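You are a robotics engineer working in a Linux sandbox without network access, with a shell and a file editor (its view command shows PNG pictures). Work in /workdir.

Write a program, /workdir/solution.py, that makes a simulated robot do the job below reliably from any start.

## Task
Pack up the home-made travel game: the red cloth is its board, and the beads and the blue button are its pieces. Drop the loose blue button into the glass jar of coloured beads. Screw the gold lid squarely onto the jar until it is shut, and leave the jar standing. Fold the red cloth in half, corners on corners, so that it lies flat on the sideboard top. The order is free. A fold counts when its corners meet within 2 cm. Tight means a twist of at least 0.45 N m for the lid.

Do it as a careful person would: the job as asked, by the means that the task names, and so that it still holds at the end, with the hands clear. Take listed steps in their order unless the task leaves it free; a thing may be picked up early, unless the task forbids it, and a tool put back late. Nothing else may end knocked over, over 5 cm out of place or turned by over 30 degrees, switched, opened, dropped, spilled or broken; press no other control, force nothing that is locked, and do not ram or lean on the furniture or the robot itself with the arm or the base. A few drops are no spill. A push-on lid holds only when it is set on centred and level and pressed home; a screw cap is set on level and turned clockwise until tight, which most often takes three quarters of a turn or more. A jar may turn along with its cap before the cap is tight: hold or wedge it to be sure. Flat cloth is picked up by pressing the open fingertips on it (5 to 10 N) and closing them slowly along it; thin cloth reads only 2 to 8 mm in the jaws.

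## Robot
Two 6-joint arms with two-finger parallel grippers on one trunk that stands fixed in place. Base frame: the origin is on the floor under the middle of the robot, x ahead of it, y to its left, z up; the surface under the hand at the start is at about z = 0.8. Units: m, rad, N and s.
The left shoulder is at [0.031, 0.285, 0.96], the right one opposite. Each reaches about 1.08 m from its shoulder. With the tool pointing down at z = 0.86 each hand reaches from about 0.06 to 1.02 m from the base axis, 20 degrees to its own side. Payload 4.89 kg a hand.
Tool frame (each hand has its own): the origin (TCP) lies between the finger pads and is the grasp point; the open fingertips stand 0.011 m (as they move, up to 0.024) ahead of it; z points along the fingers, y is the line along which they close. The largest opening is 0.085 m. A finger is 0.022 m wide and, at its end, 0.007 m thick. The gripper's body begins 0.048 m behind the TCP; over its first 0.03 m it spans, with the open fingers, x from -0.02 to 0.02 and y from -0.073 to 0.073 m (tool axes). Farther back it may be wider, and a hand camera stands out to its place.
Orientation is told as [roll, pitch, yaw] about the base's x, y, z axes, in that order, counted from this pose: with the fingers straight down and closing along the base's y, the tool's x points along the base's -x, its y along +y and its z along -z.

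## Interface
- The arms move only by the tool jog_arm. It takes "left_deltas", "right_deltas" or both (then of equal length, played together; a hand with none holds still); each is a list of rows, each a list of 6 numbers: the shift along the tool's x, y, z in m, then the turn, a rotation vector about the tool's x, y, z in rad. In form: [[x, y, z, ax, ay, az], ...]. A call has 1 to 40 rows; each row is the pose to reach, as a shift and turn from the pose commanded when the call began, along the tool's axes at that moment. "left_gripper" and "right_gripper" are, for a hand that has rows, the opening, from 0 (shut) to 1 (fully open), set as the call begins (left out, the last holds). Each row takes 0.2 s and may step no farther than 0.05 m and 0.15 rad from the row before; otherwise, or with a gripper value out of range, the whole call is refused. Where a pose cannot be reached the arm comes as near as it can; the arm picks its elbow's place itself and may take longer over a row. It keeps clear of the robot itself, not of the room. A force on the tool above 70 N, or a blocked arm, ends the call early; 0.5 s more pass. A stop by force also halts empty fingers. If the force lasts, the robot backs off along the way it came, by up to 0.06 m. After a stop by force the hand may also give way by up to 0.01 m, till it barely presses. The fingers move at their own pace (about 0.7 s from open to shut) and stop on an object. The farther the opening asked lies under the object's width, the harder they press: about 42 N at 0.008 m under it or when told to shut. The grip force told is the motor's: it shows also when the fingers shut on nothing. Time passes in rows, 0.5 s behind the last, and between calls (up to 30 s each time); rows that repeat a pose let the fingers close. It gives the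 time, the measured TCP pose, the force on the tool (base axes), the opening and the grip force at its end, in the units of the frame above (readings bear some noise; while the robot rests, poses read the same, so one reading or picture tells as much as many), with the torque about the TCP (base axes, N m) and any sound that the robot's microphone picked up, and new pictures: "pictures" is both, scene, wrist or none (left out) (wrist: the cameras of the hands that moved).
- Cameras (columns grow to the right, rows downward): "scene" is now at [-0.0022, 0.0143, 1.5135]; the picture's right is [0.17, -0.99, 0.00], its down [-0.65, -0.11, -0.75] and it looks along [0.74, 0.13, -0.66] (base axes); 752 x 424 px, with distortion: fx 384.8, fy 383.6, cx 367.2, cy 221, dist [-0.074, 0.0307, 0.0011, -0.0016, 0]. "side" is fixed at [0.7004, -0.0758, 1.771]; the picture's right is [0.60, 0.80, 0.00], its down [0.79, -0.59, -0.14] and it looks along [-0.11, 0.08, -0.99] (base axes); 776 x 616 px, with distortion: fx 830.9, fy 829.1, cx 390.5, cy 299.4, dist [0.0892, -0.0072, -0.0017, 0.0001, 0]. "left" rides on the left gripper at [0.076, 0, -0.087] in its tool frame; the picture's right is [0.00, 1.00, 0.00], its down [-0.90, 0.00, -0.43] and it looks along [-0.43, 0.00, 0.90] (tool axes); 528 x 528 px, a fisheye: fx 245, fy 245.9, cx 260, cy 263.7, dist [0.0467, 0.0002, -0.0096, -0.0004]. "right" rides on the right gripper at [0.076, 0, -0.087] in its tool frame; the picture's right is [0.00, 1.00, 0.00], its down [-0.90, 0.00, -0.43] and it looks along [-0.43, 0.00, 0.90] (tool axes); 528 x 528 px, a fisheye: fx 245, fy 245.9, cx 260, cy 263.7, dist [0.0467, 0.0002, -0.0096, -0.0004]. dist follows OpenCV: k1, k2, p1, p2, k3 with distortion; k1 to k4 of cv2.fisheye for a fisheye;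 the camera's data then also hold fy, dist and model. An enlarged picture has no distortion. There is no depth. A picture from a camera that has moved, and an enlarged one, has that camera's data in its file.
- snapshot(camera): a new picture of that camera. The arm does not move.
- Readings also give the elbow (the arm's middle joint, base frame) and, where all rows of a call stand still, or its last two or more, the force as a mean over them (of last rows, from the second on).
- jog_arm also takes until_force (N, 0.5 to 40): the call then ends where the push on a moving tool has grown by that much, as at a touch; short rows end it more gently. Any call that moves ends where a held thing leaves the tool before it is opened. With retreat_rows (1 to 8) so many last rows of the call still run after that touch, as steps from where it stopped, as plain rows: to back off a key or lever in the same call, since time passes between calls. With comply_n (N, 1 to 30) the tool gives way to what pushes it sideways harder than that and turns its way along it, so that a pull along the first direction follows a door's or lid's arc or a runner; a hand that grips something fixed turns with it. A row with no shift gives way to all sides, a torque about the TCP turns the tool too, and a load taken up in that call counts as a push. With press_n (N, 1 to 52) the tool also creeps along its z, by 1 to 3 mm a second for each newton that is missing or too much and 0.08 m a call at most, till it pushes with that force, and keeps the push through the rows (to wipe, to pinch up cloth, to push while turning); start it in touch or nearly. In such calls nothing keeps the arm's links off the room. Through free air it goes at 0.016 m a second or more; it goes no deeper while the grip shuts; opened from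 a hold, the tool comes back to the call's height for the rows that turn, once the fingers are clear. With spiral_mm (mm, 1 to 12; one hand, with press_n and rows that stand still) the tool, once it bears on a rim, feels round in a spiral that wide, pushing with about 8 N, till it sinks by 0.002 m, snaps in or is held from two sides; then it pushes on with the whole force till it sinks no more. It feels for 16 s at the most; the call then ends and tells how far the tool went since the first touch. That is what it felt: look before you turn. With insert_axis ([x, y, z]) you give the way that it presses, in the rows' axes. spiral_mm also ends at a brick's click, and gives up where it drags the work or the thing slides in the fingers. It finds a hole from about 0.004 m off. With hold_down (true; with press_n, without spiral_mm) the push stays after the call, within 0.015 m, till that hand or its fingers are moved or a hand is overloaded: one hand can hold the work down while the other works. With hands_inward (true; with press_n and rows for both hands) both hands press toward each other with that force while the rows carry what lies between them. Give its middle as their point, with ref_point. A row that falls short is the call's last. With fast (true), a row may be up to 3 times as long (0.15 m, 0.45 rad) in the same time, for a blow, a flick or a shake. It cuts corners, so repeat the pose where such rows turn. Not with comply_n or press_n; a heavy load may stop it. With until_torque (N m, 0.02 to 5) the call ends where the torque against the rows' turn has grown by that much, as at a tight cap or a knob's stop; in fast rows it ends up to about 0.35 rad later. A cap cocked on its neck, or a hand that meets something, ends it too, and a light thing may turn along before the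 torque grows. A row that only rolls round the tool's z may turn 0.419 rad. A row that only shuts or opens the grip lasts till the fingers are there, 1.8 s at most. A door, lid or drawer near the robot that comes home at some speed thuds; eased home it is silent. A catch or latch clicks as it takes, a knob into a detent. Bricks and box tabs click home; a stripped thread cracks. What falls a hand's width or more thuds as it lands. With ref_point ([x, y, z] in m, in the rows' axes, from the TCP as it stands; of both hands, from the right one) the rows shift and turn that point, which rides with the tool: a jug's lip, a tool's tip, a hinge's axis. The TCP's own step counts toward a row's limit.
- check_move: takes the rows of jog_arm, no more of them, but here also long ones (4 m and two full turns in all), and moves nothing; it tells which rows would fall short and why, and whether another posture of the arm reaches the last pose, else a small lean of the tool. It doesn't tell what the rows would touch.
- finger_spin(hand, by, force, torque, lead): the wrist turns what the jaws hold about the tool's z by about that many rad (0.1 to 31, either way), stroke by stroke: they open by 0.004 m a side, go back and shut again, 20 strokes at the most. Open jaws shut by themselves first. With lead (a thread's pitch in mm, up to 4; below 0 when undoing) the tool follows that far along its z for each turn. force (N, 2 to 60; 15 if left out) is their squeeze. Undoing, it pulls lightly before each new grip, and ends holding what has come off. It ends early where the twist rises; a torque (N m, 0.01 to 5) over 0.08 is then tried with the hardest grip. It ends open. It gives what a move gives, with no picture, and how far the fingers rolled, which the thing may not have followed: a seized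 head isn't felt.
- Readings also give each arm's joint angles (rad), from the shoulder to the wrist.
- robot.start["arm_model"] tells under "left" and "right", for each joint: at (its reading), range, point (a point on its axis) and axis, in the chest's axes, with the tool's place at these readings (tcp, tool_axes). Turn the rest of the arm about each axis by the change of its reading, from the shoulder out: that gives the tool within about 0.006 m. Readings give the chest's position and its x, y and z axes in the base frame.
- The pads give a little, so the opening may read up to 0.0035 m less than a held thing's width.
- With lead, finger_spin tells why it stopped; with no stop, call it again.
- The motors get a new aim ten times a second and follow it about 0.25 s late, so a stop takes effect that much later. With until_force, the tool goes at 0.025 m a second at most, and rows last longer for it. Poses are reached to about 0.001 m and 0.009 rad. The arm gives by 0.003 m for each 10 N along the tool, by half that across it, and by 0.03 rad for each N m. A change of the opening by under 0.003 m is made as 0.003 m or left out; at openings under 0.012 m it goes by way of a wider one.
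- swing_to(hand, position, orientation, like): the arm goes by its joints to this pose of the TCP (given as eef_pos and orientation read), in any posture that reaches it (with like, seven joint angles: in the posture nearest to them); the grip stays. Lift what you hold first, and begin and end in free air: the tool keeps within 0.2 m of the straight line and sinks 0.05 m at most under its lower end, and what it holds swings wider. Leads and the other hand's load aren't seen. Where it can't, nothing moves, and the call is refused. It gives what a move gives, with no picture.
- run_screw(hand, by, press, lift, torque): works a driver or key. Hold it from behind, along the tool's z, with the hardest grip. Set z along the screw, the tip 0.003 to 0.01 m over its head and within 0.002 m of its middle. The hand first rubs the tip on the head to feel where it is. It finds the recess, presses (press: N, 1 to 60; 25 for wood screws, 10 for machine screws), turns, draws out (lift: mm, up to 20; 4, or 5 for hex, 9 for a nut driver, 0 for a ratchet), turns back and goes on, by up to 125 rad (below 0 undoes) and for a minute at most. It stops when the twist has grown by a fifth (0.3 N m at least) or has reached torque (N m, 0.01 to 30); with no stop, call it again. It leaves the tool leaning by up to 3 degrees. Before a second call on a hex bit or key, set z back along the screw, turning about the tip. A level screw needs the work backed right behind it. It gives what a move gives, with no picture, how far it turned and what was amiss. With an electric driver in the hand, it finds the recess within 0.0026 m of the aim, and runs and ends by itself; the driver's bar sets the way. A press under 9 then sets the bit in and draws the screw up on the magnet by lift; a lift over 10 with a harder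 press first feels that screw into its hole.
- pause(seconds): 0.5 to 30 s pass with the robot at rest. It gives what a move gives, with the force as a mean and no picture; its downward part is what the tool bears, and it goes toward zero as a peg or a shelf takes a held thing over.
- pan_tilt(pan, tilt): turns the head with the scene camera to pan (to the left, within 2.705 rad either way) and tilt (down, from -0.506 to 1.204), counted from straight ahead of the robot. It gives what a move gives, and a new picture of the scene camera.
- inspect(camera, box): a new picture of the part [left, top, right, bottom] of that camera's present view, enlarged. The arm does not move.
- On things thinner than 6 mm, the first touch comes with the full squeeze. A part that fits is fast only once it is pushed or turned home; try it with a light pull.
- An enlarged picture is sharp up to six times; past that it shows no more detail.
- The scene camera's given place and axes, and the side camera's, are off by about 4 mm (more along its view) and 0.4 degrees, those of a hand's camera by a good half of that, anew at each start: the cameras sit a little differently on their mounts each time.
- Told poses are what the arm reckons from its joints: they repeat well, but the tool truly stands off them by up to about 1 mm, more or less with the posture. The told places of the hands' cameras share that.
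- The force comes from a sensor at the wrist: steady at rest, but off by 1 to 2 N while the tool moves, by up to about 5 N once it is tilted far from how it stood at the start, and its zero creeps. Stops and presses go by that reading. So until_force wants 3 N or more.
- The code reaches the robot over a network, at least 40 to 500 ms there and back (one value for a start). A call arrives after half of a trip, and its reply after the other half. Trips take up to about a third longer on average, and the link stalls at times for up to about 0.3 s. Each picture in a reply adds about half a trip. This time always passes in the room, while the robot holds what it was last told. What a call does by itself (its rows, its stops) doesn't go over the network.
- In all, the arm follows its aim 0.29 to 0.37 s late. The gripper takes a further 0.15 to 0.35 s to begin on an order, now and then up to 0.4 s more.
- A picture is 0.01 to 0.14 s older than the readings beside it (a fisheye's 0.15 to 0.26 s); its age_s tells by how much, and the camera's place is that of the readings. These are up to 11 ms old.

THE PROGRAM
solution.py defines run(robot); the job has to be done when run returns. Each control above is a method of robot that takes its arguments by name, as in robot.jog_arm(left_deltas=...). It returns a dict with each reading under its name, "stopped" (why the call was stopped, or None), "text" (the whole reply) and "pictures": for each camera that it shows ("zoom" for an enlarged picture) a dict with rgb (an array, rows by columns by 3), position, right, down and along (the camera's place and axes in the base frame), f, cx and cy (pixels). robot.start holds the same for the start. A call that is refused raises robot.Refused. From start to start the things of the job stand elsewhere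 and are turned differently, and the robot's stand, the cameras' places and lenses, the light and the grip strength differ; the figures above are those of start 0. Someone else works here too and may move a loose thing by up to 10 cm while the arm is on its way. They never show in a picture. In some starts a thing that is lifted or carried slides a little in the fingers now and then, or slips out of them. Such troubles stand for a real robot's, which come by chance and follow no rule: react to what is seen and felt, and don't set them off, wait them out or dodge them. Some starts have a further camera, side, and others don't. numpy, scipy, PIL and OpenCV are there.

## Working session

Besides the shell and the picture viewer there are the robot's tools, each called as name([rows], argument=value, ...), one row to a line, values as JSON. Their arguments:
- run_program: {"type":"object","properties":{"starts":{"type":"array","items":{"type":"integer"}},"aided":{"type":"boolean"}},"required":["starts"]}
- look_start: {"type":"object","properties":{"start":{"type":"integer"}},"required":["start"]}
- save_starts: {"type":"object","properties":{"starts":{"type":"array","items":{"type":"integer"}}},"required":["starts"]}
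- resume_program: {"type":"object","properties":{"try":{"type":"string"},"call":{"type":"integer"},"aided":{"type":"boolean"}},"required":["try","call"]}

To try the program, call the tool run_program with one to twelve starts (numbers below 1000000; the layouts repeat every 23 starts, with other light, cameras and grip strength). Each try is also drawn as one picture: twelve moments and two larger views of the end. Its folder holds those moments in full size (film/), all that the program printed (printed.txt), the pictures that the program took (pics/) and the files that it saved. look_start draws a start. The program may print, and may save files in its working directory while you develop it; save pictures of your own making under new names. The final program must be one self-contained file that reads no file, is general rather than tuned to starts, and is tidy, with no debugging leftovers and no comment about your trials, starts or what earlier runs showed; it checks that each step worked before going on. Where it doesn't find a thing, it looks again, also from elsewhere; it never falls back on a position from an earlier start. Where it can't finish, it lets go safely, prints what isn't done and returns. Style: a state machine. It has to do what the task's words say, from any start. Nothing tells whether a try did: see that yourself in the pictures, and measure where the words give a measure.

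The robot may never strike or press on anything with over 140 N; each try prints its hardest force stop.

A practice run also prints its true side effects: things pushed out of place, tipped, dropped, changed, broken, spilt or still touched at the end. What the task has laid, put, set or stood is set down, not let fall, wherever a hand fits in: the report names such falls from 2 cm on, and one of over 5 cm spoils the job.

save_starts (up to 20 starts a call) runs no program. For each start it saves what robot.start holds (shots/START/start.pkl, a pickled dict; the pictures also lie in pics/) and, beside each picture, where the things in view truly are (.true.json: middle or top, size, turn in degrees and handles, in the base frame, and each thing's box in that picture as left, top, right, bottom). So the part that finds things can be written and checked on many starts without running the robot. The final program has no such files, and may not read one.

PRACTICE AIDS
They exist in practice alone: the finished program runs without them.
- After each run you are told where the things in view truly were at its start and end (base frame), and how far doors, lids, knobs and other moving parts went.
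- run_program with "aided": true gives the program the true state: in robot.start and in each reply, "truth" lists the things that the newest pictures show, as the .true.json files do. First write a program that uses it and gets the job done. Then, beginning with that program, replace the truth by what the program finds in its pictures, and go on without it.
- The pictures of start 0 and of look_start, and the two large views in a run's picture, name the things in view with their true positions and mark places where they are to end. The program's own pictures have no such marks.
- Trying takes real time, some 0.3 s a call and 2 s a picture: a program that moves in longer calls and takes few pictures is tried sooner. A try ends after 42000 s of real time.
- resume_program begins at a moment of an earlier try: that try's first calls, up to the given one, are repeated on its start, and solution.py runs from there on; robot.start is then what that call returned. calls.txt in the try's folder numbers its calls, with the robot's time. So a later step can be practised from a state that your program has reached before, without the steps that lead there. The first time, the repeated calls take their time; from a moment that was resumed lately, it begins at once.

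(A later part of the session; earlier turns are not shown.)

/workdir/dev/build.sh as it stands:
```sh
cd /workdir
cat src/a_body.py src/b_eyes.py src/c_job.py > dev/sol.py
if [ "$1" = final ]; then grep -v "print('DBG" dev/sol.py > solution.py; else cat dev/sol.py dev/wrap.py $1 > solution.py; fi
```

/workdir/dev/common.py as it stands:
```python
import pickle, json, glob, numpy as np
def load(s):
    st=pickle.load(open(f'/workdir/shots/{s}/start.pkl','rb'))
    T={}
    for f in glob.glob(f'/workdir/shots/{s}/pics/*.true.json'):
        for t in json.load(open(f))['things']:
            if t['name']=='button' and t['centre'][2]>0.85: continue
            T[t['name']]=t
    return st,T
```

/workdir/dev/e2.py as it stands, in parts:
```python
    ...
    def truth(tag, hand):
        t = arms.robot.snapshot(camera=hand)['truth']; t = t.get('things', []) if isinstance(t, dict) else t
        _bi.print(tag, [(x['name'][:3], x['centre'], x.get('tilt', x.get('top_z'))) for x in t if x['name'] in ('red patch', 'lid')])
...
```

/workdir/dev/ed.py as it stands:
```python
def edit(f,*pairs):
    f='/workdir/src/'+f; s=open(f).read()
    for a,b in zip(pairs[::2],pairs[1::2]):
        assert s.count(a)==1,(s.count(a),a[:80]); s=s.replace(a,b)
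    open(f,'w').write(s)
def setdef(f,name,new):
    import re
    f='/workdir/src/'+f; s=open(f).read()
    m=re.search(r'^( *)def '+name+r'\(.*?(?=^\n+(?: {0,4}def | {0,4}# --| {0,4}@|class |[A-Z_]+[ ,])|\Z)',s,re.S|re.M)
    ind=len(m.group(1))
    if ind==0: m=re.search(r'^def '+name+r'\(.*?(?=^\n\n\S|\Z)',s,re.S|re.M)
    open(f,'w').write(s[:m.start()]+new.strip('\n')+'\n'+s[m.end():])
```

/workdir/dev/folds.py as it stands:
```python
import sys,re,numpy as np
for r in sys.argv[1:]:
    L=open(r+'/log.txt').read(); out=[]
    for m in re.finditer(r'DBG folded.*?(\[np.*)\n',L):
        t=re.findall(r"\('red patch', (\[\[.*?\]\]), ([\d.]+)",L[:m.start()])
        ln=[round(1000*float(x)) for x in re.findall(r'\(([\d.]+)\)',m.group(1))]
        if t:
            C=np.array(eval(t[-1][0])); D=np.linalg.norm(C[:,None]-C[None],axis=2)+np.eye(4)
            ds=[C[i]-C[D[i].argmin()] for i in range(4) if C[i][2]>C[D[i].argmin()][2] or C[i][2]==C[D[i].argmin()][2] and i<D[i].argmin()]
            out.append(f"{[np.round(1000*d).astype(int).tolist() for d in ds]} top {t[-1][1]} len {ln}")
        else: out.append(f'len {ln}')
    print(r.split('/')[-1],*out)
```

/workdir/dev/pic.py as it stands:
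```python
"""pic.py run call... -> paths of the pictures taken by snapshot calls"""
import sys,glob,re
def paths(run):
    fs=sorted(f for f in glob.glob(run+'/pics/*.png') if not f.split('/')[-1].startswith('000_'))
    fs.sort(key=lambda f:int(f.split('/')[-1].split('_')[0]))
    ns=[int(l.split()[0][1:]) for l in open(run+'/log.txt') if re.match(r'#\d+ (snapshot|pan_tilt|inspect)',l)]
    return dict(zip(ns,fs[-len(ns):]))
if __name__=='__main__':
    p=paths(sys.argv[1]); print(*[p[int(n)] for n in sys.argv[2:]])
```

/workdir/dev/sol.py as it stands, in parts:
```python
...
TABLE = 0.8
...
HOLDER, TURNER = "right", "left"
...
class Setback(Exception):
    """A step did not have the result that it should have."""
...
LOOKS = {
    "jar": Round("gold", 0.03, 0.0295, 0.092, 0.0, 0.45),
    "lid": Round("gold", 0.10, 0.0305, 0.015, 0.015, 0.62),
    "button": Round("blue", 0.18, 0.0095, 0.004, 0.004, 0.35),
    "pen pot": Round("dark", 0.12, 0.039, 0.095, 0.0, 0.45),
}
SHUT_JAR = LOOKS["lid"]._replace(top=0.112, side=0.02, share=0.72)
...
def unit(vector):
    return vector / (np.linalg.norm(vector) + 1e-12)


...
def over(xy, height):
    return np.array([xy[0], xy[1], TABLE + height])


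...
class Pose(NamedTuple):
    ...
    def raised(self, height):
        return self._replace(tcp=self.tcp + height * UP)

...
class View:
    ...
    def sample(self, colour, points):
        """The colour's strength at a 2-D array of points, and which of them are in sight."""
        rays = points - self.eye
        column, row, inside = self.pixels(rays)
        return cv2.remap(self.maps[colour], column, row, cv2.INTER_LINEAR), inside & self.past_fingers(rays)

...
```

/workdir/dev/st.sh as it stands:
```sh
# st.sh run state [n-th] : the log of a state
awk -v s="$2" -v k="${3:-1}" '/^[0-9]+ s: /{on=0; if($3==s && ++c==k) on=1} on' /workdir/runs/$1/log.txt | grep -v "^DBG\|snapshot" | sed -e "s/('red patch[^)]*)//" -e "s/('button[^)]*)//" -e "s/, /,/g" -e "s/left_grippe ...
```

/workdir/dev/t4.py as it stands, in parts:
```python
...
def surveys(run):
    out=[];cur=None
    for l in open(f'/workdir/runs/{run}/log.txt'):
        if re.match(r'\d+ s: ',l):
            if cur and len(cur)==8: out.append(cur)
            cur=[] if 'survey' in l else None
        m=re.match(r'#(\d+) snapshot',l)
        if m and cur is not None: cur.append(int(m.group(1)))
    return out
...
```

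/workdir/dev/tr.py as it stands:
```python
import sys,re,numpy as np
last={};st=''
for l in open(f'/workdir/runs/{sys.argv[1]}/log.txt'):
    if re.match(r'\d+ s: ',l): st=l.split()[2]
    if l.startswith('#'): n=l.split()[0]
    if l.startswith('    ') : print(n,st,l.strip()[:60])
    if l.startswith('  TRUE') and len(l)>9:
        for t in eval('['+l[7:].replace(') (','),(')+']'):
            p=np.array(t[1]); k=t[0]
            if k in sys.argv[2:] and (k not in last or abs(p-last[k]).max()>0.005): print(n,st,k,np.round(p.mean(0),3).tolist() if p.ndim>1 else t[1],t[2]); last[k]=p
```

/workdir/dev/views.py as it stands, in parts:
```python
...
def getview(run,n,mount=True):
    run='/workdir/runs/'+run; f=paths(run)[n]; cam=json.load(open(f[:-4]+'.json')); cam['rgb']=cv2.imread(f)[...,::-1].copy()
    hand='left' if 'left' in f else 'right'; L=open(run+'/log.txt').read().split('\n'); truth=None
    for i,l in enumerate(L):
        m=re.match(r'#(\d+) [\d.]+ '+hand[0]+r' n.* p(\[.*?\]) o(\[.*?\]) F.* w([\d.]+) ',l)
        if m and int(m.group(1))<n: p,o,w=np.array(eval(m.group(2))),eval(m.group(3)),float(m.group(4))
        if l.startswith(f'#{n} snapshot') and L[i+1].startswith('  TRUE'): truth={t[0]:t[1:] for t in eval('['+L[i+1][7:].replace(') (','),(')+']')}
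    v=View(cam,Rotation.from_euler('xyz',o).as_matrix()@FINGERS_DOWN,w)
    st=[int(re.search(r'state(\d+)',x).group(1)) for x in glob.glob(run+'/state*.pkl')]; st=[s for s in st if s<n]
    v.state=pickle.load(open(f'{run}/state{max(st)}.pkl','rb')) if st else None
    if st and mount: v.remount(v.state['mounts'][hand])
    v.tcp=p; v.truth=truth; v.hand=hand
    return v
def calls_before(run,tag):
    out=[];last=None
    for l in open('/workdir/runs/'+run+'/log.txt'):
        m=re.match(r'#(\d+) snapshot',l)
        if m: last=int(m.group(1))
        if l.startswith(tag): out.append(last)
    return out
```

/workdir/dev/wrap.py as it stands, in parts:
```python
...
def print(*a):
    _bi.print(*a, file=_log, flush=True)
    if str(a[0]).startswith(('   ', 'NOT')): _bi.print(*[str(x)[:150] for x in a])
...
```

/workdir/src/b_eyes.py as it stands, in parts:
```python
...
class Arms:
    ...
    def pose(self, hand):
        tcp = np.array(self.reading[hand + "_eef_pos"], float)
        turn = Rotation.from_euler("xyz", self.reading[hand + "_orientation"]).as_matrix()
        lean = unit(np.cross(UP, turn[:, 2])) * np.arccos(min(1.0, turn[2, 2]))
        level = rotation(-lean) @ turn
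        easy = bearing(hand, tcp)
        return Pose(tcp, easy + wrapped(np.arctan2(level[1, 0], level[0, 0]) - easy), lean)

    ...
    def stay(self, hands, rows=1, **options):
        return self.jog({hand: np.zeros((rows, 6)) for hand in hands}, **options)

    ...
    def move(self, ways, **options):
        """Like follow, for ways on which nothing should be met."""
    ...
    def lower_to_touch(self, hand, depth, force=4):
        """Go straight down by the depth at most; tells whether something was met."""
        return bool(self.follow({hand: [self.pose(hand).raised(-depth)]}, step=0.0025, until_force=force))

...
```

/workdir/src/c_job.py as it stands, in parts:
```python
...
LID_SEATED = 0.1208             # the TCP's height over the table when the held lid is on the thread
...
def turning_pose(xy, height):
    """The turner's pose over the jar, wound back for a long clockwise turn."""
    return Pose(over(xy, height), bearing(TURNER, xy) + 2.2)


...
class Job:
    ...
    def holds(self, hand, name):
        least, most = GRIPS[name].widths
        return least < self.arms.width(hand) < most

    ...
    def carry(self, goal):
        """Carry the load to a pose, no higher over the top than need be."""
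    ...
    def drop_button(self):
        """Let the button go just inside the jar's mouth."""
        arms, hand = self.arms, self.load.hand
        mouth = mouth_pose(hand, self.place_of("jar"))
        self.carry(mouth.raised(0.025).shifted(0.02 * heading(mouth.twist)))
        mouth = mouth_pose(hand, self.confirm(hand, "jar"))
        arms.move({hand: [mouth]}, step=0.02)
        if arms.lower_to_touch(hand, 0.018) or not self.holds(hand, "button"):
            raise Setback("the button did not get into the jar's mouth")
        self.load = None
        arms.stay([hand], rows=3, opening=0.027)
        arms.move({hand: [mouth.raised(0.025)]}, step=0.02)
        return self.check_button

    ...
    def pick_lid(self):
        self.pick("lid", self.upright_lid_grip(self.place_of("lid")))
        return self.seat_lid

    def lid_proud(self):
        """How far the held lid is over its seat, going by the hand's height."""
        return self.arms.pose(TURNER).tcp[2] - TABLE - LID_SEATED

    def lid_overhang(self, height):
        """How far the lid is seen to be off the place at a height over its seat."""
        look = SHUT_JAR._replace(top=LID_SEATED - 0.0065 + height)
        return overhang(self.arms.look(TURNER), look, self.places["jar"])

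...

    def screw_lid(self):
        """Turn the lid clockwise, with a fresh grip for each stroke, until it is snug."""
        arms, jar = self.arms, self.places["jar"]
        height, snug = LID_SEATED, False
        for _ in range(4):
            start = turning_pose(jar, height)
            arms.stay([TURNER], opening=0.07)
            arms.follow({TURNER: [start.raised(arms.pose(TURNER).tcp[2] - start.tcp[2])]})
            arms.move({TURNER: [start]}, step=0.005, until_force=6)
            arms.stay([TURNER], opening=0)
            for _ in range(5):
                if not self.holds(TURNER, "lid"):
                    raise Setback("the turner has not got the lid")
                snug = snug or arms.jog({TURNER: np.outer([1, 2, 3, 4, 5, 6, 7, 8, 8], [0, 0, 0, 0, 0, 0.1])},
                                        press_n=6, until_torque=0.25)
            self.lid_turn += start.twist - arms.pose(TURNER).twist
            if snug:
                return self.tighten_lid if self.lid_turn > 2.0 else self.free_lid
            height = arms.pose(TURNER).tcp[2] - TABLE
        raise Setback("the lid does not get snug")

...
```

```bash
cd /workdir/dev; cat > t7.py <<'E'
from views import *
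import sys
def edges(view, look, xy):
    out=[]
    for sign,h in ((1,look.top),(-1,look.top-0.015)):
        away, across = sign*unit(xy - view.eye[:2]), np.linspace(-0.015, 0.015, 61)
        profile, _ = view.sample(look.colour, np.array([[over(xy + (look.radius + d) * away, h) for d in across]]))
        out.append(across[np.argmin(np.gradient(profile[0]))])
    return np.array(out)
rows=[]
for run in [r.split('/')[-1] for a in sys.argv[1:] for r in sorted(glob.glob('/workdir/runs/'+a+'_*'))]:
    on=False
    for l in open(f'/workdir/runs/{run}/log.txt'):
        if re.match(r'\d+ s: ',l): on='seat_lid' in l; k=0
        m=re.match(r'#(\d+) snapshot',l)
        if m and on:
            v=getview(run,int(m.group(1))); k+=1
            if k==1: xy=v.tcp[:2]
            look=SHUT_JAR._replace(top=LID_SEATED-0.0065+(0.028 if k==1 else 0))
            t=(v.truth or {}).get('lid')
            rows.append((run,int(m.group(1)),k,edges(v,look,xy)*1000,t and np.round((np.array(t[0])-v.tcp+[0,0,0.014])*1000,1),t and t[1]))
for k in (1,2):
    A=np.array([r[3] for r in rows if r[2]==k]); med=np.median(A,0); print(k,len(A),med,np.percentile(A,[10,90],axis=0).tolist())
    for r in rows:
        if r[2]==k and (abs(r[3]-med).max()>1.2 or r[4] is not None and np.linalg.norm(r[4])>2): print(*r)
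E
python3 t7.py 022 027 034 035
```

```text
1 47 [-0.5  7.5] [[-1.9999999999999982, -1.199999999999999], [2.9, 12.0]]
022_start10 71 1 [ 0.5 10.5] [ 0.1 -0.4  0.2] 0
022_start14 100 1 [-1.5 11.5] [ 0.  -1.4 -0.6] 0
022_start22 58 1 [-2.   1.5] [ 0.7 -2.4 -0.3] 1
022_start3 115 1 [-1.5  3. ] [ 0.4  0.9 -0.5] 1
022_start6 56 1 [-7.5 12. ] [ 0.5 -0.9 -5.6] 0
022_start6 95 1 [ 0.5 11. ] [-0.2 -0.5  0.1] 0
022_start8 70 1 [-2.5 12. ] [ 0.   0.  -0.2] 0
027_start100 63 1 [-0.5 -4.5] [ 0.4 -1.3  0.2] 0
027_start101 77 1 [-0.5  1. ] [ 0.8 -1.3 -0.1] 0
027_start102 113 1 [ 9.5 11.5] [ 0.4 -0.4  6.6] 2
027_start102 180 1 [ 0.5 11.5] [0.5 0.  0.4] 0
027_start103 56 1 [1.5 1.5] [ 0.8 -1.3 -0.2] 0
027_start104 83 1 [-0.5  0.5] [ 0.  -1.1 -0.2] 0
027_start105 80 1 [-0.5 11.5] [-0.6 -0.3  0.8] 0
027_start106 58 1 [-0.5 11.5] [ 1.1 -2.3 -0.3] 0
027_start107 143 1 [-2. 12.] [-0.6 -0.1 -0.4] 0
027_start108 58 1 [-1.  2.] [ 0.7 -1.   0.1] 0
027_start109 63 1 [ 3.5 -1.5] [-0.4 -0.3  2.6] 1
027_start109 102 1 [10.  -3.5] [ 0.  -0.4  6.8] 1
027_start109 141 1 [1.  7.5] [ 0.3 -0.3  0.5] 0
027_start110 57 1 [ 1.  13.5] [-0.4  0.3  0.2] 0
027_start111 56 1 [0.5 0. ] [ 0.4 -0.4  0. ] 1
034_start107 98 1 [ 0. 12.] [-0.1 -0.4 -0.4] 0
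034_start112 56 1 [2.5 0. ] [ 1.  -0.9  1.1] 0
034_start113 77 1 [3.5 1. ] [ 0.2 -0.9  2.7] 1
034_start113 115 1 [ 0.5 12.5] [ 0.5 -0.8 -0.2] 0
034_start114 58 1 [0. 0.] [ 0.3 -0.3 -0.3] 0
034_start115 57 1 [0. 1.] [-0.1  0.   0. ] 0
034_start116 85 1 [-1.5 11.5] [ 1.2 -1.6  0.3] 0
034_start117 56 1 [11. -3.] [-0.1 -1.1  6.7] 0
034_start117 94 1 [ 0.5 12. ] [ 0.1 -1.6  0.3] 0
034_start119 57 1 [-1. 11.] [ 0.5 -0.1 -0.8] 0
034_start121 56 1 [0.  0.5] [ 0.5 -1.3  0.4] 0
034_start122 57 1 [-0.5  1. ] [ 0.5  0.2 -1.4] 0
035_start120 70 1 [-1.5  1.5] [ 0.4 -1.4  0.2] 0
035_start123 63 1 [-4.5 -3. ] [ 0.5 -1.3 -4.7] 1
035_start124 58 1 [-0.5  2. ] [ 0.3 -0.2 -0.5] 0
035_start125 114 1 [-2.  11.5] [ 0.7 -0.7 -0.5] 0
035_start126 56 1 [ 0. 12.] [ 0.4 -3.5 -0.3] 0
035_start127 86 1 [ 1.5 -1. ] [-0.4  0.2  0.9] 0
035_start128 79 1 [-0.5  1. ] [ 0.2 -1.3 -0.3] 1
035_start129 76 1 [-1.  11.5] [ 0.3 -0.5  0.7] 0
035_start130 108 1 [-0.5  0.5] [ 0.3 -0.6 -0.6] 0
035_start131 79 1 [-0.5 11. ] [-0.2 -0.4  0.3] 1
035_start132 109 1 [-1.5 11. ] [ 0.6 -0.1 -0.3] 0
035_start143 70 1 [ 0.5 11. ] [ 0.5 -1.2  0.6] 1
2 40 [0.5 2.5] [[-0.5499999999999986, -6.999999999999999], [1.5000000000000013, 4.500000000000001]]
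022_start10 75 2 [2.5 2.5] [ 0.3 -0.3 -0.2] 1
022_start14 102 2 [0. 4.] [ 0.4 -0.4 -0.9] 0
022_start22 60 2 [ 0.  -5.5] [ 0.3 -2.  -0.7] 0
022_start3 119 2 [-2.5  6. ] [ 1.2 -1.1  2.8] 1
022_start6 99 2 [-0.5 -6. ] [ 0.6 -0.4 -0. ] 0
027_start101 81 2 [ 1.5 -6.5] [ 0.1 -1.6 -0.1] 0
027_start102 182 2 [ 0.5 -5.5] [ 0.3 -0.3  0.2] 0
027_start103 58 2 [ 2.  -6.5] [ 0.8 -1.5  0.3] 0
027_start104 85 2 [ 0. -7.] [ 0.6 -0.5 -0.4] 0
027_start105 84 2 [0.  4.5] [-0.2 -0.8  0.1] 1
027_start106 62 2 [1.  2.5] [ 0.5 -2.1  0.6] 0
027_start107 147 2 [-1.5 -4. ] [ 0.2 -0.6  0.2] 1
027_start108 60 2 [1. 4.] [ 0.4 -1.2 -0.1] 0
027_start109 145 2 [ 2.5 -8. ] [-0.1  0.   0.4] 0
027_start110 61 2 [-0.5  5.5] [-0.1  0.1 -0. ] 0
027_start111 58 2 [ 0.5 -6.5] [ 0.2 -1.  -0.2] 0
034_start112 58 2 [ 0.5 -5.5] [ 0.8 -0.8  0.6] 0
034_start113 117 2 [1.5 4. ] [ 0.4 -0.1 -0. ] 0
034_start114 62 2 [0. 4.] [-0.1 -0.7  0.1] 0
034_start116 89 2 [-2.   5.5] [ 1.  -2.2 -0. ] 1
034_start117 98 2 [ 0. -6.] [-0.1 -1.1 -0. ] 0
034_start118 66 2 [ 0. -6.] [-0.1  1.2 -1.2] 0
034_start122 61 2 [ 0.5 -7. ] [ 0.2  0.7 -0.9] 0
035_start120 74 2 [0.  4.5] [ 0.6 -1.6 -0. ] 0
035_start124 60 2 [ 1. -6.] [-0.1 -0.2 -0.3] 0
035_start125 116 2 [-1.  4.] [-0.1 -0.3 -0. ] 0
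035_start126 60 2 [ 1. -5.] [ 1.  -3.5 -0.1] 1
035_start127 88 2 [ 0.5 -7. ] [-0.3  0.2  0.7] 0
035_start130 110 2 [ 0.5 -7. ] [ 0.9 -0.8 -0.5] 0
035_start131 81 2 [-0.5  4. ] [ 0.3 -0.4  0.6] 0
```

```bash
cd /workdir/dev; cat ed.py; python3 - <<'E'
from ed import *
import re
s=open('../src/c_job.py').read()
a=s.index('    def lid_proud(self):'); b=s.index('    def screw_lid(self):')
s=s[:a]+'''    def lid_in_fingers(self):
        """The height of the held lid's top over the turner's TCP, as the turner's camera shows it."""
        tcp = self.arms.pose(TURNER).tcp
        look = LOOKS["lid"]._replace(top=tcp[2] - TABLE - 0.0065)
        return disc_height(self.arms.look(TURNER), look, tcp[:2]) - tcp[2]

    def seat_lid(self):
        """Centre the lid over the mouth and let it feel its way onto the thread."""
        arms, gripped = self.arms, self.lid_in_fingers()
        self.carry(turning_pose(self.places["jar"], LID_SEATED + 0.028))
        arms.lower_to_touch(TURNER, 0.04, force=3)
        for feeling in ({"press_n": 4}, {"press_n": 8, "spiral_mm": 6}):
            if not self.holds(TURNER, "lid"):
                raise Setback("the lid has left the fingers")
            arms.stay([TURNER], rows=5, **feeling)
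            slide = self.lid_in_fingers() - gripped
            proud = arms.pose(TURNER).tcp[2] + slide - TABLE - LID_SEATED
            print('DBG lid', round(gripped, 4), round(slide, 4), round(proud, 4))
            if not -0.007 < slide < 0.009 or proud > 0.012:
                break
            if abs(proud) < 0.0025:
                self.load, self.lid_on = None, True
                return self.screw_lid
        self.lid_upturned = abs(slide) < 0.003 and 0.006 < proud < 0.012
        arms.move({TURNER: [arms.pose(TURNER).raised(0.028)]}, step=0.01)
        raise Setback("the lid seems to be upside down" if self.lid_upturned else "the lid is not on the thread")

'''+s[b:]
open('../src/c_job.py','w').write(s)
edit('c_job.py','''        if arms.lower_to_touch(hand, 0.018) or not self.holds(hand, "button"):
            raise''','''        if arms.lower_to_touch(hand, 0.018) or not self.holds(hand, "button"):
            arms.move({hand: [mouth.raised(0.025)]}, step=0.02)
            raise''')
setdef('b_eyes.py','overhang','''def disc_height(view, look, xy):
    """The z of the top of a disc over xy, going by where its edge shows on the side away from the camera."""
    away, radii = unit(xy - view.eye[:2]), look.radius + np.linspace(-0.015, 0.015, 121)
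    points = np.array([over(xy + radius * away, look.top) for radius in radii])
    profile = cv2.GaussianBlur(view.sample(look.colour, points[None])[0], (0, 0), 3)[0]
    ray = points[np.argmin(np.gradient(profile))] - view.eye
    return view.eye[2] + ray[2] * (np.linalg.norm(xy - view.eye[:2]) + look.radius) / np.linalg.norm(ray[:2])
''')
E
sh build.sh; python3 - <<'E'
from views import *
for run,n in (('022_start6',56),('022_start6',95),('027_start102',113),('027_start102',180),('027_start102',182),('027_start109',63),('027_start109',102),('027_start109',141),('027_start109',145),('034_start117',56),('034_start117',94),('034_start117',98),('035_start123',63),('034_start113',77),('034_start113',115),('034_start113',117)):
    v=getview(run,n); look=LOOKS['lid']._replace(top=v.tcp[2]-TABLE-0.0065)
    print(run,n,round(1000*(disc_height(v,look,v.tcp[:2])-v.tcp[2]),1),round(1000*(v.truth['lid'][0][2]+0.0075-v.tcp[2]),1))
E
```

```text
def edit(f,*pairs):
    f='/workdir/src/'+f; s=open(f).read()
    for a,b in zip(pairs[::2],pairs[1::2]):
        assert s.count(a)==1,(s.count(a),a[:80]); s=s.replace(a,b)
    open(f,'w').write(s)
def setdef(f,name,new):
    import re
    f='/workdir/src/'+f; s=open(f).read()
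    m=re.search(r'^( *)def '+name+r'\(.*?(?=^\n+(?: {0,4}def | {0,4}# --| {0,4}@|class |[A-Z_]+[ ,])|\Z)',s,re.S|re.M)
    ind=len(m.group(1))
    if ind==0: m=re.search(r'^def '+name+r'\(.*?(?=^\n\n\S|\Z)',s,re.S|re.M)
    open(f,'w').write(s[:m.start()]+new.strip('\n')+'\n'+s[m.end():])
022_start6 56 -13.8 -12.1
022_start6 95 -6.3 -6.4
027_start102 113 1.6 0.1
027_start102 180 -6.1 -6.1
027_start102 182 -6.1 -6.3
027_start109 63 -2.8 -3.9
027_start109 102 1.2 0.3
027_start109 141 -5.8 -6.0
027_start109 145 -5.4 -6.1
034_start117 56 1.4 0.2
034_start117 94 -6.1 -6.2
034_start117 98 -6.1 -6.5
035_start123 63 -10.9 -11.2
034_start113 77 -3.5 -3.8
034_start113 115 -5.4 -6.7
034_start113 117 -5.2 -6.5
```

run_program(starts=[123,102,109,113,117,6], aided=true)

```text
start 123: the program ran to its end; ended at 352 s after 174 calls; force stops 0; side effects: none; picture: runs/036_start123/film.png
truly, at the start (base frame, m): button middle [0.909, -0.126, 0.802], turned 104.0 degrees; bead jar middle [0.805, -0.06, 0.854], turned 49.0 degrees; red patch middle [0.62, -0.07, 0.8], its own corners [[0.489, -0.146, 0.8], [0.739, -0.164, 0.8], [0.751, 0.006, 0.8], [0.501, 0.024, 0.8]], 100% lying open; sideboard top top [0.67, 0.1, 0.8], turned -90.0 degrees; press dial middle [0.461, 0.24, 0.85], turned to 0.0 degrees (shut 0.0, open 270.0); press power key middle [0.468, 0.305, 0.832], slid to -0.0 (shut 0.0, open 0.002); press platen middle [0.637, 0.52, 1.048], turned to 55.0 degrees (shut 0.0, open 55.0); heat press middle [0.622, 0.435, 0.867], turned -90.0 degrees; heat press cord middle [0.808, 0.253, 0.813]
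truly, at the end (base frame, m): button middle [0.804, -0.055, 0.831], turned 177.0 degrees; bead jar middle [0.806, -0.06, 0.854], turned 52.0 degrees; red patch middle [0.563, -0.063, 0.802], its own corners [[0.502, -0.144, 0.8], [0.498, -0.138, 0.805], [0.52, 0.024, 0.809], [0.512, 0.026, 0.8]], 49% lying open; sideboard top top [0.67, 0.1, 0.8], turned -90.0 degrees; press dial middle [0.461, 0.24, 0.85], turned to 0.0 degrees (shut 0.0, open 270.0); press power key middle [0.468, 0.305, 0.832], slid to -0.0 (shut 0.0, open 0.002); heart pattern middle [0.535, -0.43, 0.8], its own corners [[0.425, -0.285, 0.8], [0.435, -0.582, 0.8], [0.645, -0.575, 0.8], [0.635, -0.278, 0.8]], 100% lying open; press platen middle [0.637, 0.52, 1.048], turned to 55.0 degrees (shut 0.0, open 55.0); heat press middle [0.622, 0.435, 0.867], turned -90.0 degrees
truly, parts that move: press dial turns from 0 (shut) to 270 (open) degrees: 0 at the start, 0 to 0 on the way, 0 at the end; press power key slides from 0 (shut) to 2 (open) mm: -0 at the start, -0 to -0 on the way, -0 at the end; press platen turns from 0 (shut) to 55 (open) degrees: 55 at the start, 55 to 55 on the way, 55 at the end; small buttons drawer slides from 0 (shut) to 90 (open) mm: 0 at the start, 0 to 0 on the way, 0 at the end; small stones drawer slides from 0 (shut) to 90 (open) mm: 0 at the start, 0 to 0 on the way, 0 at the end; small thread drawer slides from 0 (shut) to 90 (open) mm: 0 at the start, 0 to 0 on the way, 0 at the end; small spares drawer slides from 0 (shut) to 90 (open) mm: 0 at the start, 0 to 0 on the way, 0 at the end; top sideboard drawer slides from 0 (shut) to 408 (open) mm: 0 at the start, 0 to 0 on the way, 0 at the end
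    a move was stopped: stopped in row 7 (right hand): the held thing left the tool; the commanded pose is now the measured one
    0.67 N m after 0.69 turns
    a move was stopped: stopped in row 6 (right hand): the held thing left the tool; the commanded pose is now the measured one

start 102: the program ran to its end; ended at 360 s after 160 calls; force stops 0; side effects: none; picture: runs/036_start102/film.png
truly, at the start (base frame, m): button middle [0.878, -0.215, 0.802], turned 101.0 degrees; bead jar middle [0.91, -0.108, 0.854], turned 160.0 degrees; red patch middle [0.72, -0.07, 0.8], its own corners [[0.589, -0.146, 0.8], [0.839, -0.164, 0.8], [0.851, 0.006, 0.8], [0.601, 0.023, 0.8]], 100% lying open; sideboard top top [0.77, 0.1, 0.8], turned -90.0 degrees; press dial middle [0.561, 0.24, 0.85], turned to 0.0 degrees (shut 0.0, open 270.0); press power key middle [0.568, 0.305, 0.832], slid to -0.0 (shut 0.0, open 0.002)
truly, at the end (base frame, m): button middle [0.912, -0.101, 0.834], turned 108.0 degrees; bead jar middle [0.911, -0.107, 0.854], turned 163.0 degrees; red patch middle [0.662, -0.064, 0.802], its own corners [[0.6, -0.145, 0.8], [0.595, -0.142, 0.809], [0.618, 0.024, 0.807], [0.614, 0.025, 0.8]], 49% lying open; sideboard top top [0.77, 0.1, 0.8], turned -90.0 degrees; press dial middle [0.561, 0.24, 0.85], turned to 0.0 degrees (shut 0.0, open 270.0); press power key middle [0.568, 0.305, 0.832], slid to -0.0 (shut 0.0, open 0.002)
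truly, parts that move: press dial turns from 0 (shut) to 270 (open) degrees: 0 at the start, 0 to 0 on the way, 0 at the end; press power key slides from 0 (shut) to 2 (open) mm: -0 at the start, -0 to -0 on the way, -0 at the end; small buttons drawer slides from 0 (shut) to 90 (open) mm: 0 at the start, 0 to 0 on the way, 0 at the end; small stones drawer slides from 0 (shut) to 90 (open) mm: 0 at the start, 0 to 0 on the way, 0 at the end; small thread drawer slides from 0 (shut) to 90 (open) mm: 0 at the start, 0 to 0 on the way, 0 at the end; small spares drawer slides from 0 (shut) to 90 (open) mm: 0 at the start, 0 to 0 on the way, 0 at the end; top sideboard drawer slides from 0 (shut) to 408 (open) mm: 0 at the start, 0 to 0 on the way, 0 at the end; press platen turns from 0 (shut) to 55 (open) degrees: 55 at the start, 55 to 55 on the way, 55 at the end
    a move was stopped: stopped in row 6 (right hand): the held thing left the tool; the commanded pose is now the measured one
    0.66 N m after 0.70 turns

start 109: the program ran to its end; ended at 273 s after 131 calls; force stops 0; side effects: none; picture: runs/036_start109/film.png
truly, at the start (base frame, m): button middle [0.868, -0.268, 0.802], turned 147.0 degrees; bead jar middle [0.805, -0.052, 0.854], turned -174.0 degrees; red patch middle [0.62, -0.02, 0.8], its own corners [[0.489, -0.096, 0.8], [0.739, -0.114, 0.8], [0.751, 0.056, 0.8], [0.501, 0.073, 0.8]], 100% lying open; sideboard top top [0.67, 0.15, 0.8], turned -90.0 degrees; press dial middle [0.461, 0.29, 0.85], turned to 0.0 degrees (shut 0.0, open 270.0); heart pattern middle [0.535, -0.38, 0.8], its own corners [[0.425, -0.235, 0.8], [0.435, -0.532, 0.8], [0.645, -0.525, 0.8], [0.635, -0.228, 0.8]], 100% lying open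; press power key middle [0.468, 0.355, 0.832], slid to -0.0 (shut 0.0, open 0.002)
truly, at the end (base frame, m): button middle [0.818, -0.057, 0.834], turned 135.0 degrees; bead jar middle [0.806, -0.051, 0.854], turned -178.0 degrees; red patch middle [0.561, -0.015, 0.802], its own corners [[0.499, -0.095, 0.8], [0.494, -0.093, 0.809], [0.515, 0.072, 0.807], [0.513, 0.074, 0.8]], 49% lying open; sideboard top top [0.67, 0.15, 0.8], turned -90.0 degrees; press dial middle [0.461, 0.29, 0.85], turned to 0.0 degrees (shut 0.0, open 270.0); press power key middle [0.468, 0.355, 0.832], slid to -0.0 (shut 0.0, open 0.002); heart pattern middle [0.535, -0.38, 0.8], its own corners [[0.425, -0.235, 0.8], [0.435, -0.532, 0.8], [0.645, -0.525, 0.8], [0.635, -0.228, 0.8]], 100% lying open; heat press middle [0.623, 0.485, 0.867], turned -90.0 degrees; press platen middle [0.637, 0.57, 1.048], turned to 55.0 degrees (shut 0.0, open 55.0)
truly, parts that move: press dial turns from 0 (shut) to 270 (open) degrees: 0 at the start, 0 to 0 on the way, 0 at the end; press power key slides from 0 (shut) to 2 (open) mm: -0 at the start, -0 to -0 on the way, -0 at the end; small buttons drawer slides from 0 (shut) to 90 (open) mm: 0 at the start, 0 to 0 on the way, 0 at the end; small stones drawer slides from 0 (shut) to 90 (open) mm: 0 at the start, 0 to 0 on the way, 0 at the end; small thread drawer slides from 0 (shut) to 90 (open) mm: 0 at the start, 0 to 0 on the way, 0 at the end; small spares drawer slides from 0 (shut) to 90 (open) mm: 0 at the start, 0 to 0 on the way, 0 at the end; top sideboard drawer slides from 0 (shut) to 408 (open) mm: 0 at the start, 0 to 0 on the way, 0 at the end; press platen turns from 0 (shut) to 55 (open) degrees: 55 at the start, 55 to 55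 on the way, 55 at the end
    0.66 N m after 0.70 turns

start 113: the program ran to its end; ended at 403 s after 199 calls; force stops 0; side effects: none; picture: runs/036_start113/film.png
truly, at the start (base frame, m): button middle [0.734, -0.246, 0.802], turned 80.0 degrees; bead jar middle [0.912, 0.01, 0.854], turned -132.0 degrees; red patch middle [0.67, 0.03, 0.8], its own corners [[0.539, -0.046, 0.8], [0.789, -0.064, 0.8], [0.801, 0.106, 0.8], [0.551, 0.123, 0.8]], 100% lying open; sideboard top top [0.72, 0.2, 0.8], turned -90.0 degrees; heart pattern middle [0.585, -0.33, 0.8], its own corners [[0.475, -0.185, 0.8], [0.485, -0.482, 0.8], [0.695, -0.475, 0.8], [0.685, -0.178, 0.8]], 100% lying open; press dial middle [0.511, 0.34, 0.85], turned to 0.0 degrees (shut 0.0, open 270.0); press power key middle [0.518, 0.405, 0.832], slid to -0.0 (shut 0.0, open 0.002); thread spool middle [0.87, -0.391, 0.892], turned -90.0 degrees; small buttons drawer middle [0.901, -0.309, 0.885], slid to 0.0 (shut 0.0, open 0.09); small thread drawer middle [0.901, -0.411, 0.885], slid to 0.0 (shut 0.0, open 0.09)
truly, at the end (base frame, m): button middle [0.905, 0.023, 0.833], turned 102.0 degrees; bead jar middle [0.912, 0.009, 0.854], turned -131.0 degrees; red patch middle [0.612, 0.034, 0.802], its own corners [[0.552, -0.048, 0.8], [0.552, -0.045, 0.804], [0.563, 0.12, 0.805], [0.56, 0.121, 0.8]], 49% lying open; sideboard top top [0.72, 0.2, 0.8], turned -90.0 degrees; press dial middle [0.511, 0.34, 0.85], turned to 0.0 degrees (shut 0.0, open 270.0); press power key middle [0.518, 0.405, 0.832], slid to -0.0 (shut 0.0, open 0.002); heart pattern middle [0.585, -0.33, 0.8], its own corners [[0.475, -0.185, 0.8], [0.485, -0.482, 0.8], [0.695, -0.475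, 0.8], [0.685, -0.178, 0.8]], 100% lying open
truly, parts that move: press dial turns from 0 (shut) to 270 (open) degrees: 0 at the start, 0 to 0 on the way, 0 at the end; press power key slides from 0 (shut) to 2 (open) mm: -0 at the start, -0 to -0 on the way, -0 at the end; small buttons drawer slides from 0 (shut) to 90 (open) mm: 0 at the start, 0 to 0 on the way, 0 at the end; small thread drawer slides from 0 (shut) to 90 (open) mm: 0 at the start, 0 to 0 on the way, 0 at the end; small stones drawer slides from 0 (shut) to 90 (open) mm: 0 at the start, 0 to 0 on the way, 0 at the end; small spares drawer slides from 0 (shut) to 90 (open) mm: 0 at the start, 0 to 0 on the way, 0 at the end; top sideboard drawer slides from 0 (shut) to 408 (open) mm: 0 at the start, 0 to 0 on the way, 0 at the end; press platen turns from 0 (shut) to 55 (open) degrees: 55 at the start, 55 to 55 on the way, 55 at the end
    a move was stopped: stopped in row 9 (left hand): the held thing left the tool; the commanded pose is now the measured one
    a move was stopped: stopped in row 38 (right hand): the held thing left the tool; the commanded pose is now the measured one
    0.67 N m after 0.70 turns
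    a move was stopped: stopped in row 9 (left hand): the held thing left the tool; the commanded pose is now the measured one

start 117: the program ran to its end; ended at 260 s after 125 calls; force stops 0; side effects: none; picture: runs/036_start117/film.png
truly, at the start (base frame, m): button middle [0.667, -0.219, 0.802], turned 22.0 degrees; bead jar middle [0.841, -0.058, 0.854], turned 164.0 degrees; red patch middle [0.62, -0.07, 0.8], its own corners [[0.489, -0.146, 0.8], [0.739, -0.164, 0.8], [0.751, 0.006, 0.8], [0.501, 0.023, 0.8]], 100% lying open; sideboard top top [0.67, 0.1, 0.8], turned -90.0 degrees; press dial middle [0.461, 0.24, 0.85], turned to 0.0 degrees (shut 0.0, open 270.0); press power key middle [0.468, 0.305, 0.832], slid to -0.0 (shut 0.0, open 0.002); heart pattern middle [0.535, -0.43, 0.8], its own corners [[0.425, -0.285, 0.8], [0.435, -0.582, 0.8], [0.645, -0.575, 0.8], [0.635, -0.278, 0.8]], 100% lying open
truly, at the end (base frame, m): button middle [0.841, -0.06, 0.835], turned 19.0 degrees; bead jar middle [0.842, -0.057, 0.854], turned 165.0 degrees; red patch middle [0.561, -0.064, 0.802], its own corners [[0.499, -0.144, 0.8], [0.498, -0.14, 0.805], [0.518, 0.022, 0.805], [0.513, 0.025, 0.8]], 49% lying open; sideboard top top [0.67, 0.1, 0.8], turned -90.0 degrees; press dial middle [0.461, 0.24, 0.85], turned to 0.0 degrees (shut 0.0, open 270.0); press power key middle [0.468, 0.305, 0.832], slid to -0.0 (shut 0.0, open 0.002); press platen middle [0.637, 0.52, 1.048], turned to 55.0 degrees (shut 0.0, open 55.0); heat press middle [0.623, 0.435, 0.867], turned -90.0 degrees; heart pattern middle [0.535, -0.43, 0.8], its own corners [[0.425, -0.285, 0.8], [0.435, -0.582, 0.8], [0.645, -0.575, 0.8], [0.635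, -0.278, 0.8]], 100% lying open
truly, parts that move: press dial turns from 0 (shut) to 270 (open) degrees: 0 at the start, 0 to 0 on the way, 0 at the end; press power key slides from 0 (shut) to 2 (open) mm: -0 at the start, -0 to -0 on the way, -0 at the end; small buttons drawer slides from 0 (shut) to 90 (open) mm: 0 at the start, 0 to 0 on the way, 0 at the end; small stones drawer slides from 0 (shut) to 90 (open) mm: 0 at the start, 0 to 0 on the way, 0 at the end; small thread drawer slides from 0 (shut) to 90 (open) mm: 0 at the start, 0 to 0 on the way, 0 at the end; small spares drawer slides from 0 (shut) to 90 (open) mm: 0 at the start, 0 to 0 on the way, 0 at the end; press platen turns from 0 (shut) to 55 (open) degrees: 55 at the start, 55 to 55 on the way, 55 at the end; top sideboard drawer slides from 0 (shut) to 408 (open) mm: 0 at the start, 0 to 0 on the way, 0 at the end
    0.68 N m after 0.70 turns

start 6: the program ran to its end; ended at 308 s after 144 calls; force stops 0; side effects: none; picture: runs/036_start6/film.png
truly, at the start (base frame, m): button middle [0.6, -0.244, 0.802], turned -124.0 degrees; bead jar middle [0.796, -0.121, 0.854], turned 126.0 degrees; red patch middle [0.62, -0.07, 0.8], its own corners [[0.489, -0.146, 0.8], [0.739, -0.164, 0.8], [0.751, 0.006, 0.8], [0.501, 0.023, 0.8]], 100% lying open; sideboard top top [0.67, 0.1, 0.8], turned -90.0 degrees; press dial middle [0.461, 0.24, 0.85], turned to 0.0 degrees (shut 0.0, open 270.0); thread spool middle [0.82, -0.491, 0.892], turned -90.0 degrees; press platen middle [0.637, 0.52, 1.048], turned to 55.0 degrees (shut 0.0, open 55.0); small buttons drawer middle [0.851, -0.409, 0.885], slid to 0.0 (shut 0.0, open 0.09); heart pattern middle [0.535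, -0.43, 0.8], its own corners [[0.425, -0.285, 0.8], [0.435, -0.582, 0.8], [0.645, -0.575, 0.8], [0.635, -0.278, 0.8]], 100% lying open; press power key middle [0.468, 0.305, 0.832], slid to -0.0 (shut 0.0, open 0.002); small thread drawer middle [0.851, -0.511, 0.885], slid to 0.0 (shut 0.0, open 0.09); pot lid middle [0.824, -0.397, 0.83], turned -90.0 degrees; trimmings box middle [0.855, -0.46, 0.864], turned -90.0 degrees; heat press middle [0.623, 0.435, 0.867], turned -90.0 degrees; small stones drawer middle [0.851, -0.409, 0.822], slid to 0.0 (shut 0.0, open 0.09); small spares drawer middle [0.851, -0.511, 0.822], slid to 0.0 (shut 0.0, open 0.09)
truly, at the end (base frame, m): button middle [0.805, -0.129, 0.834], turned -137.0 degrees; bead jar middle [0.798, -0.12, 0.854], turned 118.0 degrees; red patch middle [0.561, -0.065, 0.802], its own corners [[0.496, -0.143, 0.8], [0.499, -0.138, 0.807], [0.52, 0.023, 0.805], [0.515, 0.026, 0.8]], 49% lying open; sideboard top top [0.67, 0.1, 0.8], turned -90.0 degrees; press dial middle [0.461, 0.24, 0.85], turned to 0.0 degrees (shut 0.0, open 270.0); press power key middle [0.468, 0.305, 0.832], slid to -0.0 (shut 0.0, open 0.002); press platen middle [0.637, 0.52, 1.048], turned to 55.0 degrees (shut 0.0, open 55.0); heart pattern middle [0.535, -0.43, 0.8], its own corners [[0.425, -0.285, 0.8], [0.435, -0.582, 0.8], [0.645, -0.575, 0.8], [0.635, -0.278, 0.8]], 100% lying open; heat press middle [0.623, 0.435, 0.867], turned -90.0 degrees
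truly, parts that move: press dial turns from 0 (shut) to 270 (open) degrees: 0 at the start, 0 to 0 on the way, 0 at the end; press platen turns from 0 (shut) to 55 (open) degrees: 55 at the start, 55 to 55 on the way, 55 at the end; small buttons drawer slides from 0 (shut) to 90 (open) mm: 0 at the start, 0 to 0 on the way, 0 at the end; press power key slides from 0 (shut) to 2 (open) mm: -0 at the start, -0 to -0 on the way, -0 at the end; small thread drawer slides from 0 (shut) to 90 (open) mm: 0 at the start, 0 to 0 on the way, 0 at the end; small stones drawer slides from 0 (shut) to 90 (open) mm: 0 at the start, 0 to 0 on the way, 0 at the end; small spares drawer slides from 0 (shut) to 90 (open) mm: 0 at the start, 0 to 0 on the way, 0 at the end; top sideboard drawer slides from 0 (shut) to 408 (open) mm: 0 at the start, 0 to 0 on the way, 0 at the end
    the button is not to be seen where it was
    0.69 N m after 0.70 turns
```

```bash
cd /workdir; for r in runs/036_*; do echo $r $(grep -o "('lid', [^)]*)" $r/log.txt | tail -1) $(grep "DBG lid" $r/log.txt); done; python3 dev/folds.py runs/036_*; cat dev/mkfault.py
```

```text
runs/036_start102 ('lid', [0.911, -0.107, 0.904], 0) DBG lid -0.0069 0.0051 0.0004
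runs/036_start109 ('lid', [0.806, -0.051, 0.904], 0) DBG lid -0.0067 0.0005 0.001
runs/036_start113 ('lid', [0.912, 0.009, 0.904], 0) DBG lid -0.0074 0.0013 0.0098 DBG lid -0.0074 0.0016 0.0022
runs/036_start117 ('lid', [0.842, -0.057, 0.904], 0) DBG lid -0.0067 0.0068 0.0008
runs/036_start123 ('lid', [0.806, -0.06, 0.904], 0) DBG lid -0.0074 -0.0035 0.0018
runs/036_start6 ('lid', [0.798, -0.12, 0.904], 0) DBG lid -0.0074 -0.0054 0.0008
036_start102 [[-5, 3, 9], [4, -1, 7]] top 0.815 len [116, 124]
036_start109 [[-5, 2, 9], [2, -2, 7]] top 0.815 len [116, 123]
036_start113 [[0, 3, 4], [3, -1, 5]] top 0.814 len [115, 116]
036_start117 [[-1, 4, 5], [5, -3, 5]] top 0.813 len [115, 115]
036_start123 [[-4, 6, 5], [8, -2, 9]] top 0.814 len [116, 116]
036_start6 [[3, 5, 7], [5, -3, 5]] top 0.812 len [115, 115]
import sys
from common import load
F=eval(sys.argv[1]); keys={tuple(np_ for np_ in [round(x,2) for x in load(s)[0]['left_eef_pos']+load(s)[0]['right_eef_pos']]):f for s,f in F.items()}
print(f'''

FAULTS={keys!r}
import sys as _sys
_jog=Arms.jog
_fired=[]
def _fjog(self, rows, opening=None, **options):
    st=self.robot.start; me=np.r_[st['left_eef_pos'],st['right_eef_pos']]
    faults=FAULTS[min(FAULTS,key=lambda k:np.linalg.norm(me-k))]
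    fr=_sys._getframe(); names=[]
    while fr: names.append(fr.f_code.co_name); fr=fr.f_back
    n=len(next(iter(rows.values())))
    for f in faults:
        state,share=f
        if f not in _fired and state in names and ('carry' in names or 'carry_corners' in names) and n>8:
            _fired.append(f); k=max(1,int(n*share))
            _jog(self,{{h:list(r[:k]) for h,r in rows.items()}})
            h=list(rows)[-1]; print('    FAULT',f,self.pose(h).tcp)
            _jog(self,{{h:np.zeros((2,6))}},self.width(h)+0.014); _jog(self,{{h:np.zeros((1,6))}},0 if 'jar' not in state else None)
            self.reading=dict(self.reading,stopped='injected'); return 'injected'
    return _jog(self,rows,opening,**options)
Arms.jog=_fjog
''')
```

```bash
cd /workdir; sh dev/st.sh 036_start113 hold_jar | tail -4; sh dev/st.sh 036_start113 pick_lid;  sh dev/st.sh 036_start113 seat_lid; python3 dev/tr.py 036_start113 button "bead jar"; for r in runs/03[45]_* runs/027_*; do grep -c "spiral_mm" $r/log.txt; done | sort | uniq -c
```

```text
  TRUE  (bead jar,[0.641,0.202,0.854],0)  (lid,[0.87,0.18,0.807],0)
#93 185.1 r n9 until_force: 6 p[0.6428,0.1956,0.8357] o[0.016,1.323,-1.171] F[-2.2,-2.5,-0.9] T-0.38 w0.0848 g0.0 
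#94 187.2 r n1 g: 0.0 p[0.6427,0.1955,0.8357] o[0.016,1.323,-1.171] F[-1.8,-2.8,-0.9] T-0.36 w0.0712 g30.0 
  TRUE  (bead jar,[0.639,0.202,0.854],0)  (lid,[0.87,0.18,0.807],0)
187 s: pick_lid
#96 192.2 l n20 g: 1.0 p[0.8702,0.18,0.9216] o[-0.002,0.0,-0.089] F[-0.1,-0.3,0.4] T0.04 w0.0852 g0.0 
  TRUE  (bead jar,[0.639,0.202,0.854],0)  (lid,[0.87,0.18,0.807],0)
#98 195.7 l n8 until_force: 8 p[0.8709,0.1796,0.8615] o[-0.002,0.0,-0.089] F[-0.1,-0.2,0.6] T0.02 w0.0852 g0.1 
  TRUE  (bead jar,[0.639,0.202,0.854],0)  (lid,[0.87,0.18,0.807],0)
#100 198.3 l n6 until_force: 8 p[0.8715,0.1804,0.8216] o[0.007,-0.002,-0.089] F[0.2,-0.2,0.1] T0.03 w0.0852 g0.1 
#101 200.5 l n1 g: 0.0 p[0.8715,0.1804,0.8217] o[0.007,-0.002,-0.089] F[0.1,-0.1,0.2] T0.02 w0.0608 g29.5 
200 s: seat_lid
  TRUE  (bead jar,[0.639,0.202,0.854],0)  (lid,[0.87,0.181,0.808],0)
#103 210.8 l n34  p[0.6384,0.2021,0.9486] o[-0.002,0.0,2.046] F[0.3,-0.1,-0.3] T0.02 w0.0608 g29.7 
#104 213.4 l n17 until_force: 3 p[0.6389,0.2019,0.9294] o[-0.002,0.0,2.046] F[0.1,-0.3,1.1] T0.05 w0.0608 g30.0 STOP  row 10 (left hand): 
#105 215.1 l n5 press_n: 4 p[0.6389,0.2019,0.9293] o[-0.003,-0.001,2.046] F[0.1,-0.5,3.3] T0.05 w0.0608 g29.7 
  TRUE  (bead jar,[0.639,0.202,0.854],0)  (lid,[0.64,0.201,0.915],1)
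#107 233.4 l n5 press_n: 8,spiral_mm: 6 p[0.6391,0.2002,0.9214] o[-0.005,0.005,2.009] F[1.9,1.1,7.3] T0.05 w0.0608 g30.0 
  EX [the left tool went since the first touch: [0.0004,-0.0024,0.0001]]
  TRUE  (bead jar,[0.64,0.2,0.854],1)  (lid,[0.64,0.199,0.907],1)
#2 survey button [0.734, -0.246, 0.802] 0
#2 survey bead jar [0.912, 0.01, 0.854] 0
#20 bring_jar a move was stopped: stopped in row 9 (left hand): the held t
#24 survey bead jar [0.865, 0.042, 0.854] 0
#46 bring_jar bead jar [0.641, 0.202, 0.854] 0
#56 drop_button a move was stopped: stopped in row 38 (right hand): the held
#59 survey button [0.773, 0.127, 0.802] 0
#80 drop_button button [0.659, 0.2, 0.947] 14
#86 check_button button [0.631, 0.216, 0.834] 12
#134 tighten_lid 0.67 N m after 0.70 turns
#171 return_jar a move was stopped: stopped in row 9 (left hand): the held t
#175 survey button [0.677, 0.182, 0.833] 9
#175 survey bead jar [0.684, 0.168, 0.854] 0
#197 return_jar button [0.905, 0.023, 0.833] 9
#197 return_jar bead jar [0.912, 0.009, 0.854] 0
     20 0
     16 1
```

```bash
cd /workdir/dev; python3 - <<'E'
from ed import *
edit('c_job.py','if abs(proud) < 0.0025:','if abs(proud) < 0.0035:','if not -0.007 < slide < 0.009 or proud > 0.012:','if not -0.006 < slide < 0.009 or proud > 0.013:','0.006 < proud < 0.012','0.006 < proud < 0.013')
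E
python3 mkfault.py "{2:[('seat_lid',0.85)], 4:[('seat_lid',0.9)], 7:[('drop_button',0.8),('seat_lid',0.65)], 11:[('drop_button',0.95),('seat_lid',0.97)]}" > /tmp/x.py; sh build.sh /tmp/x.py
```

```text
(no output)
```

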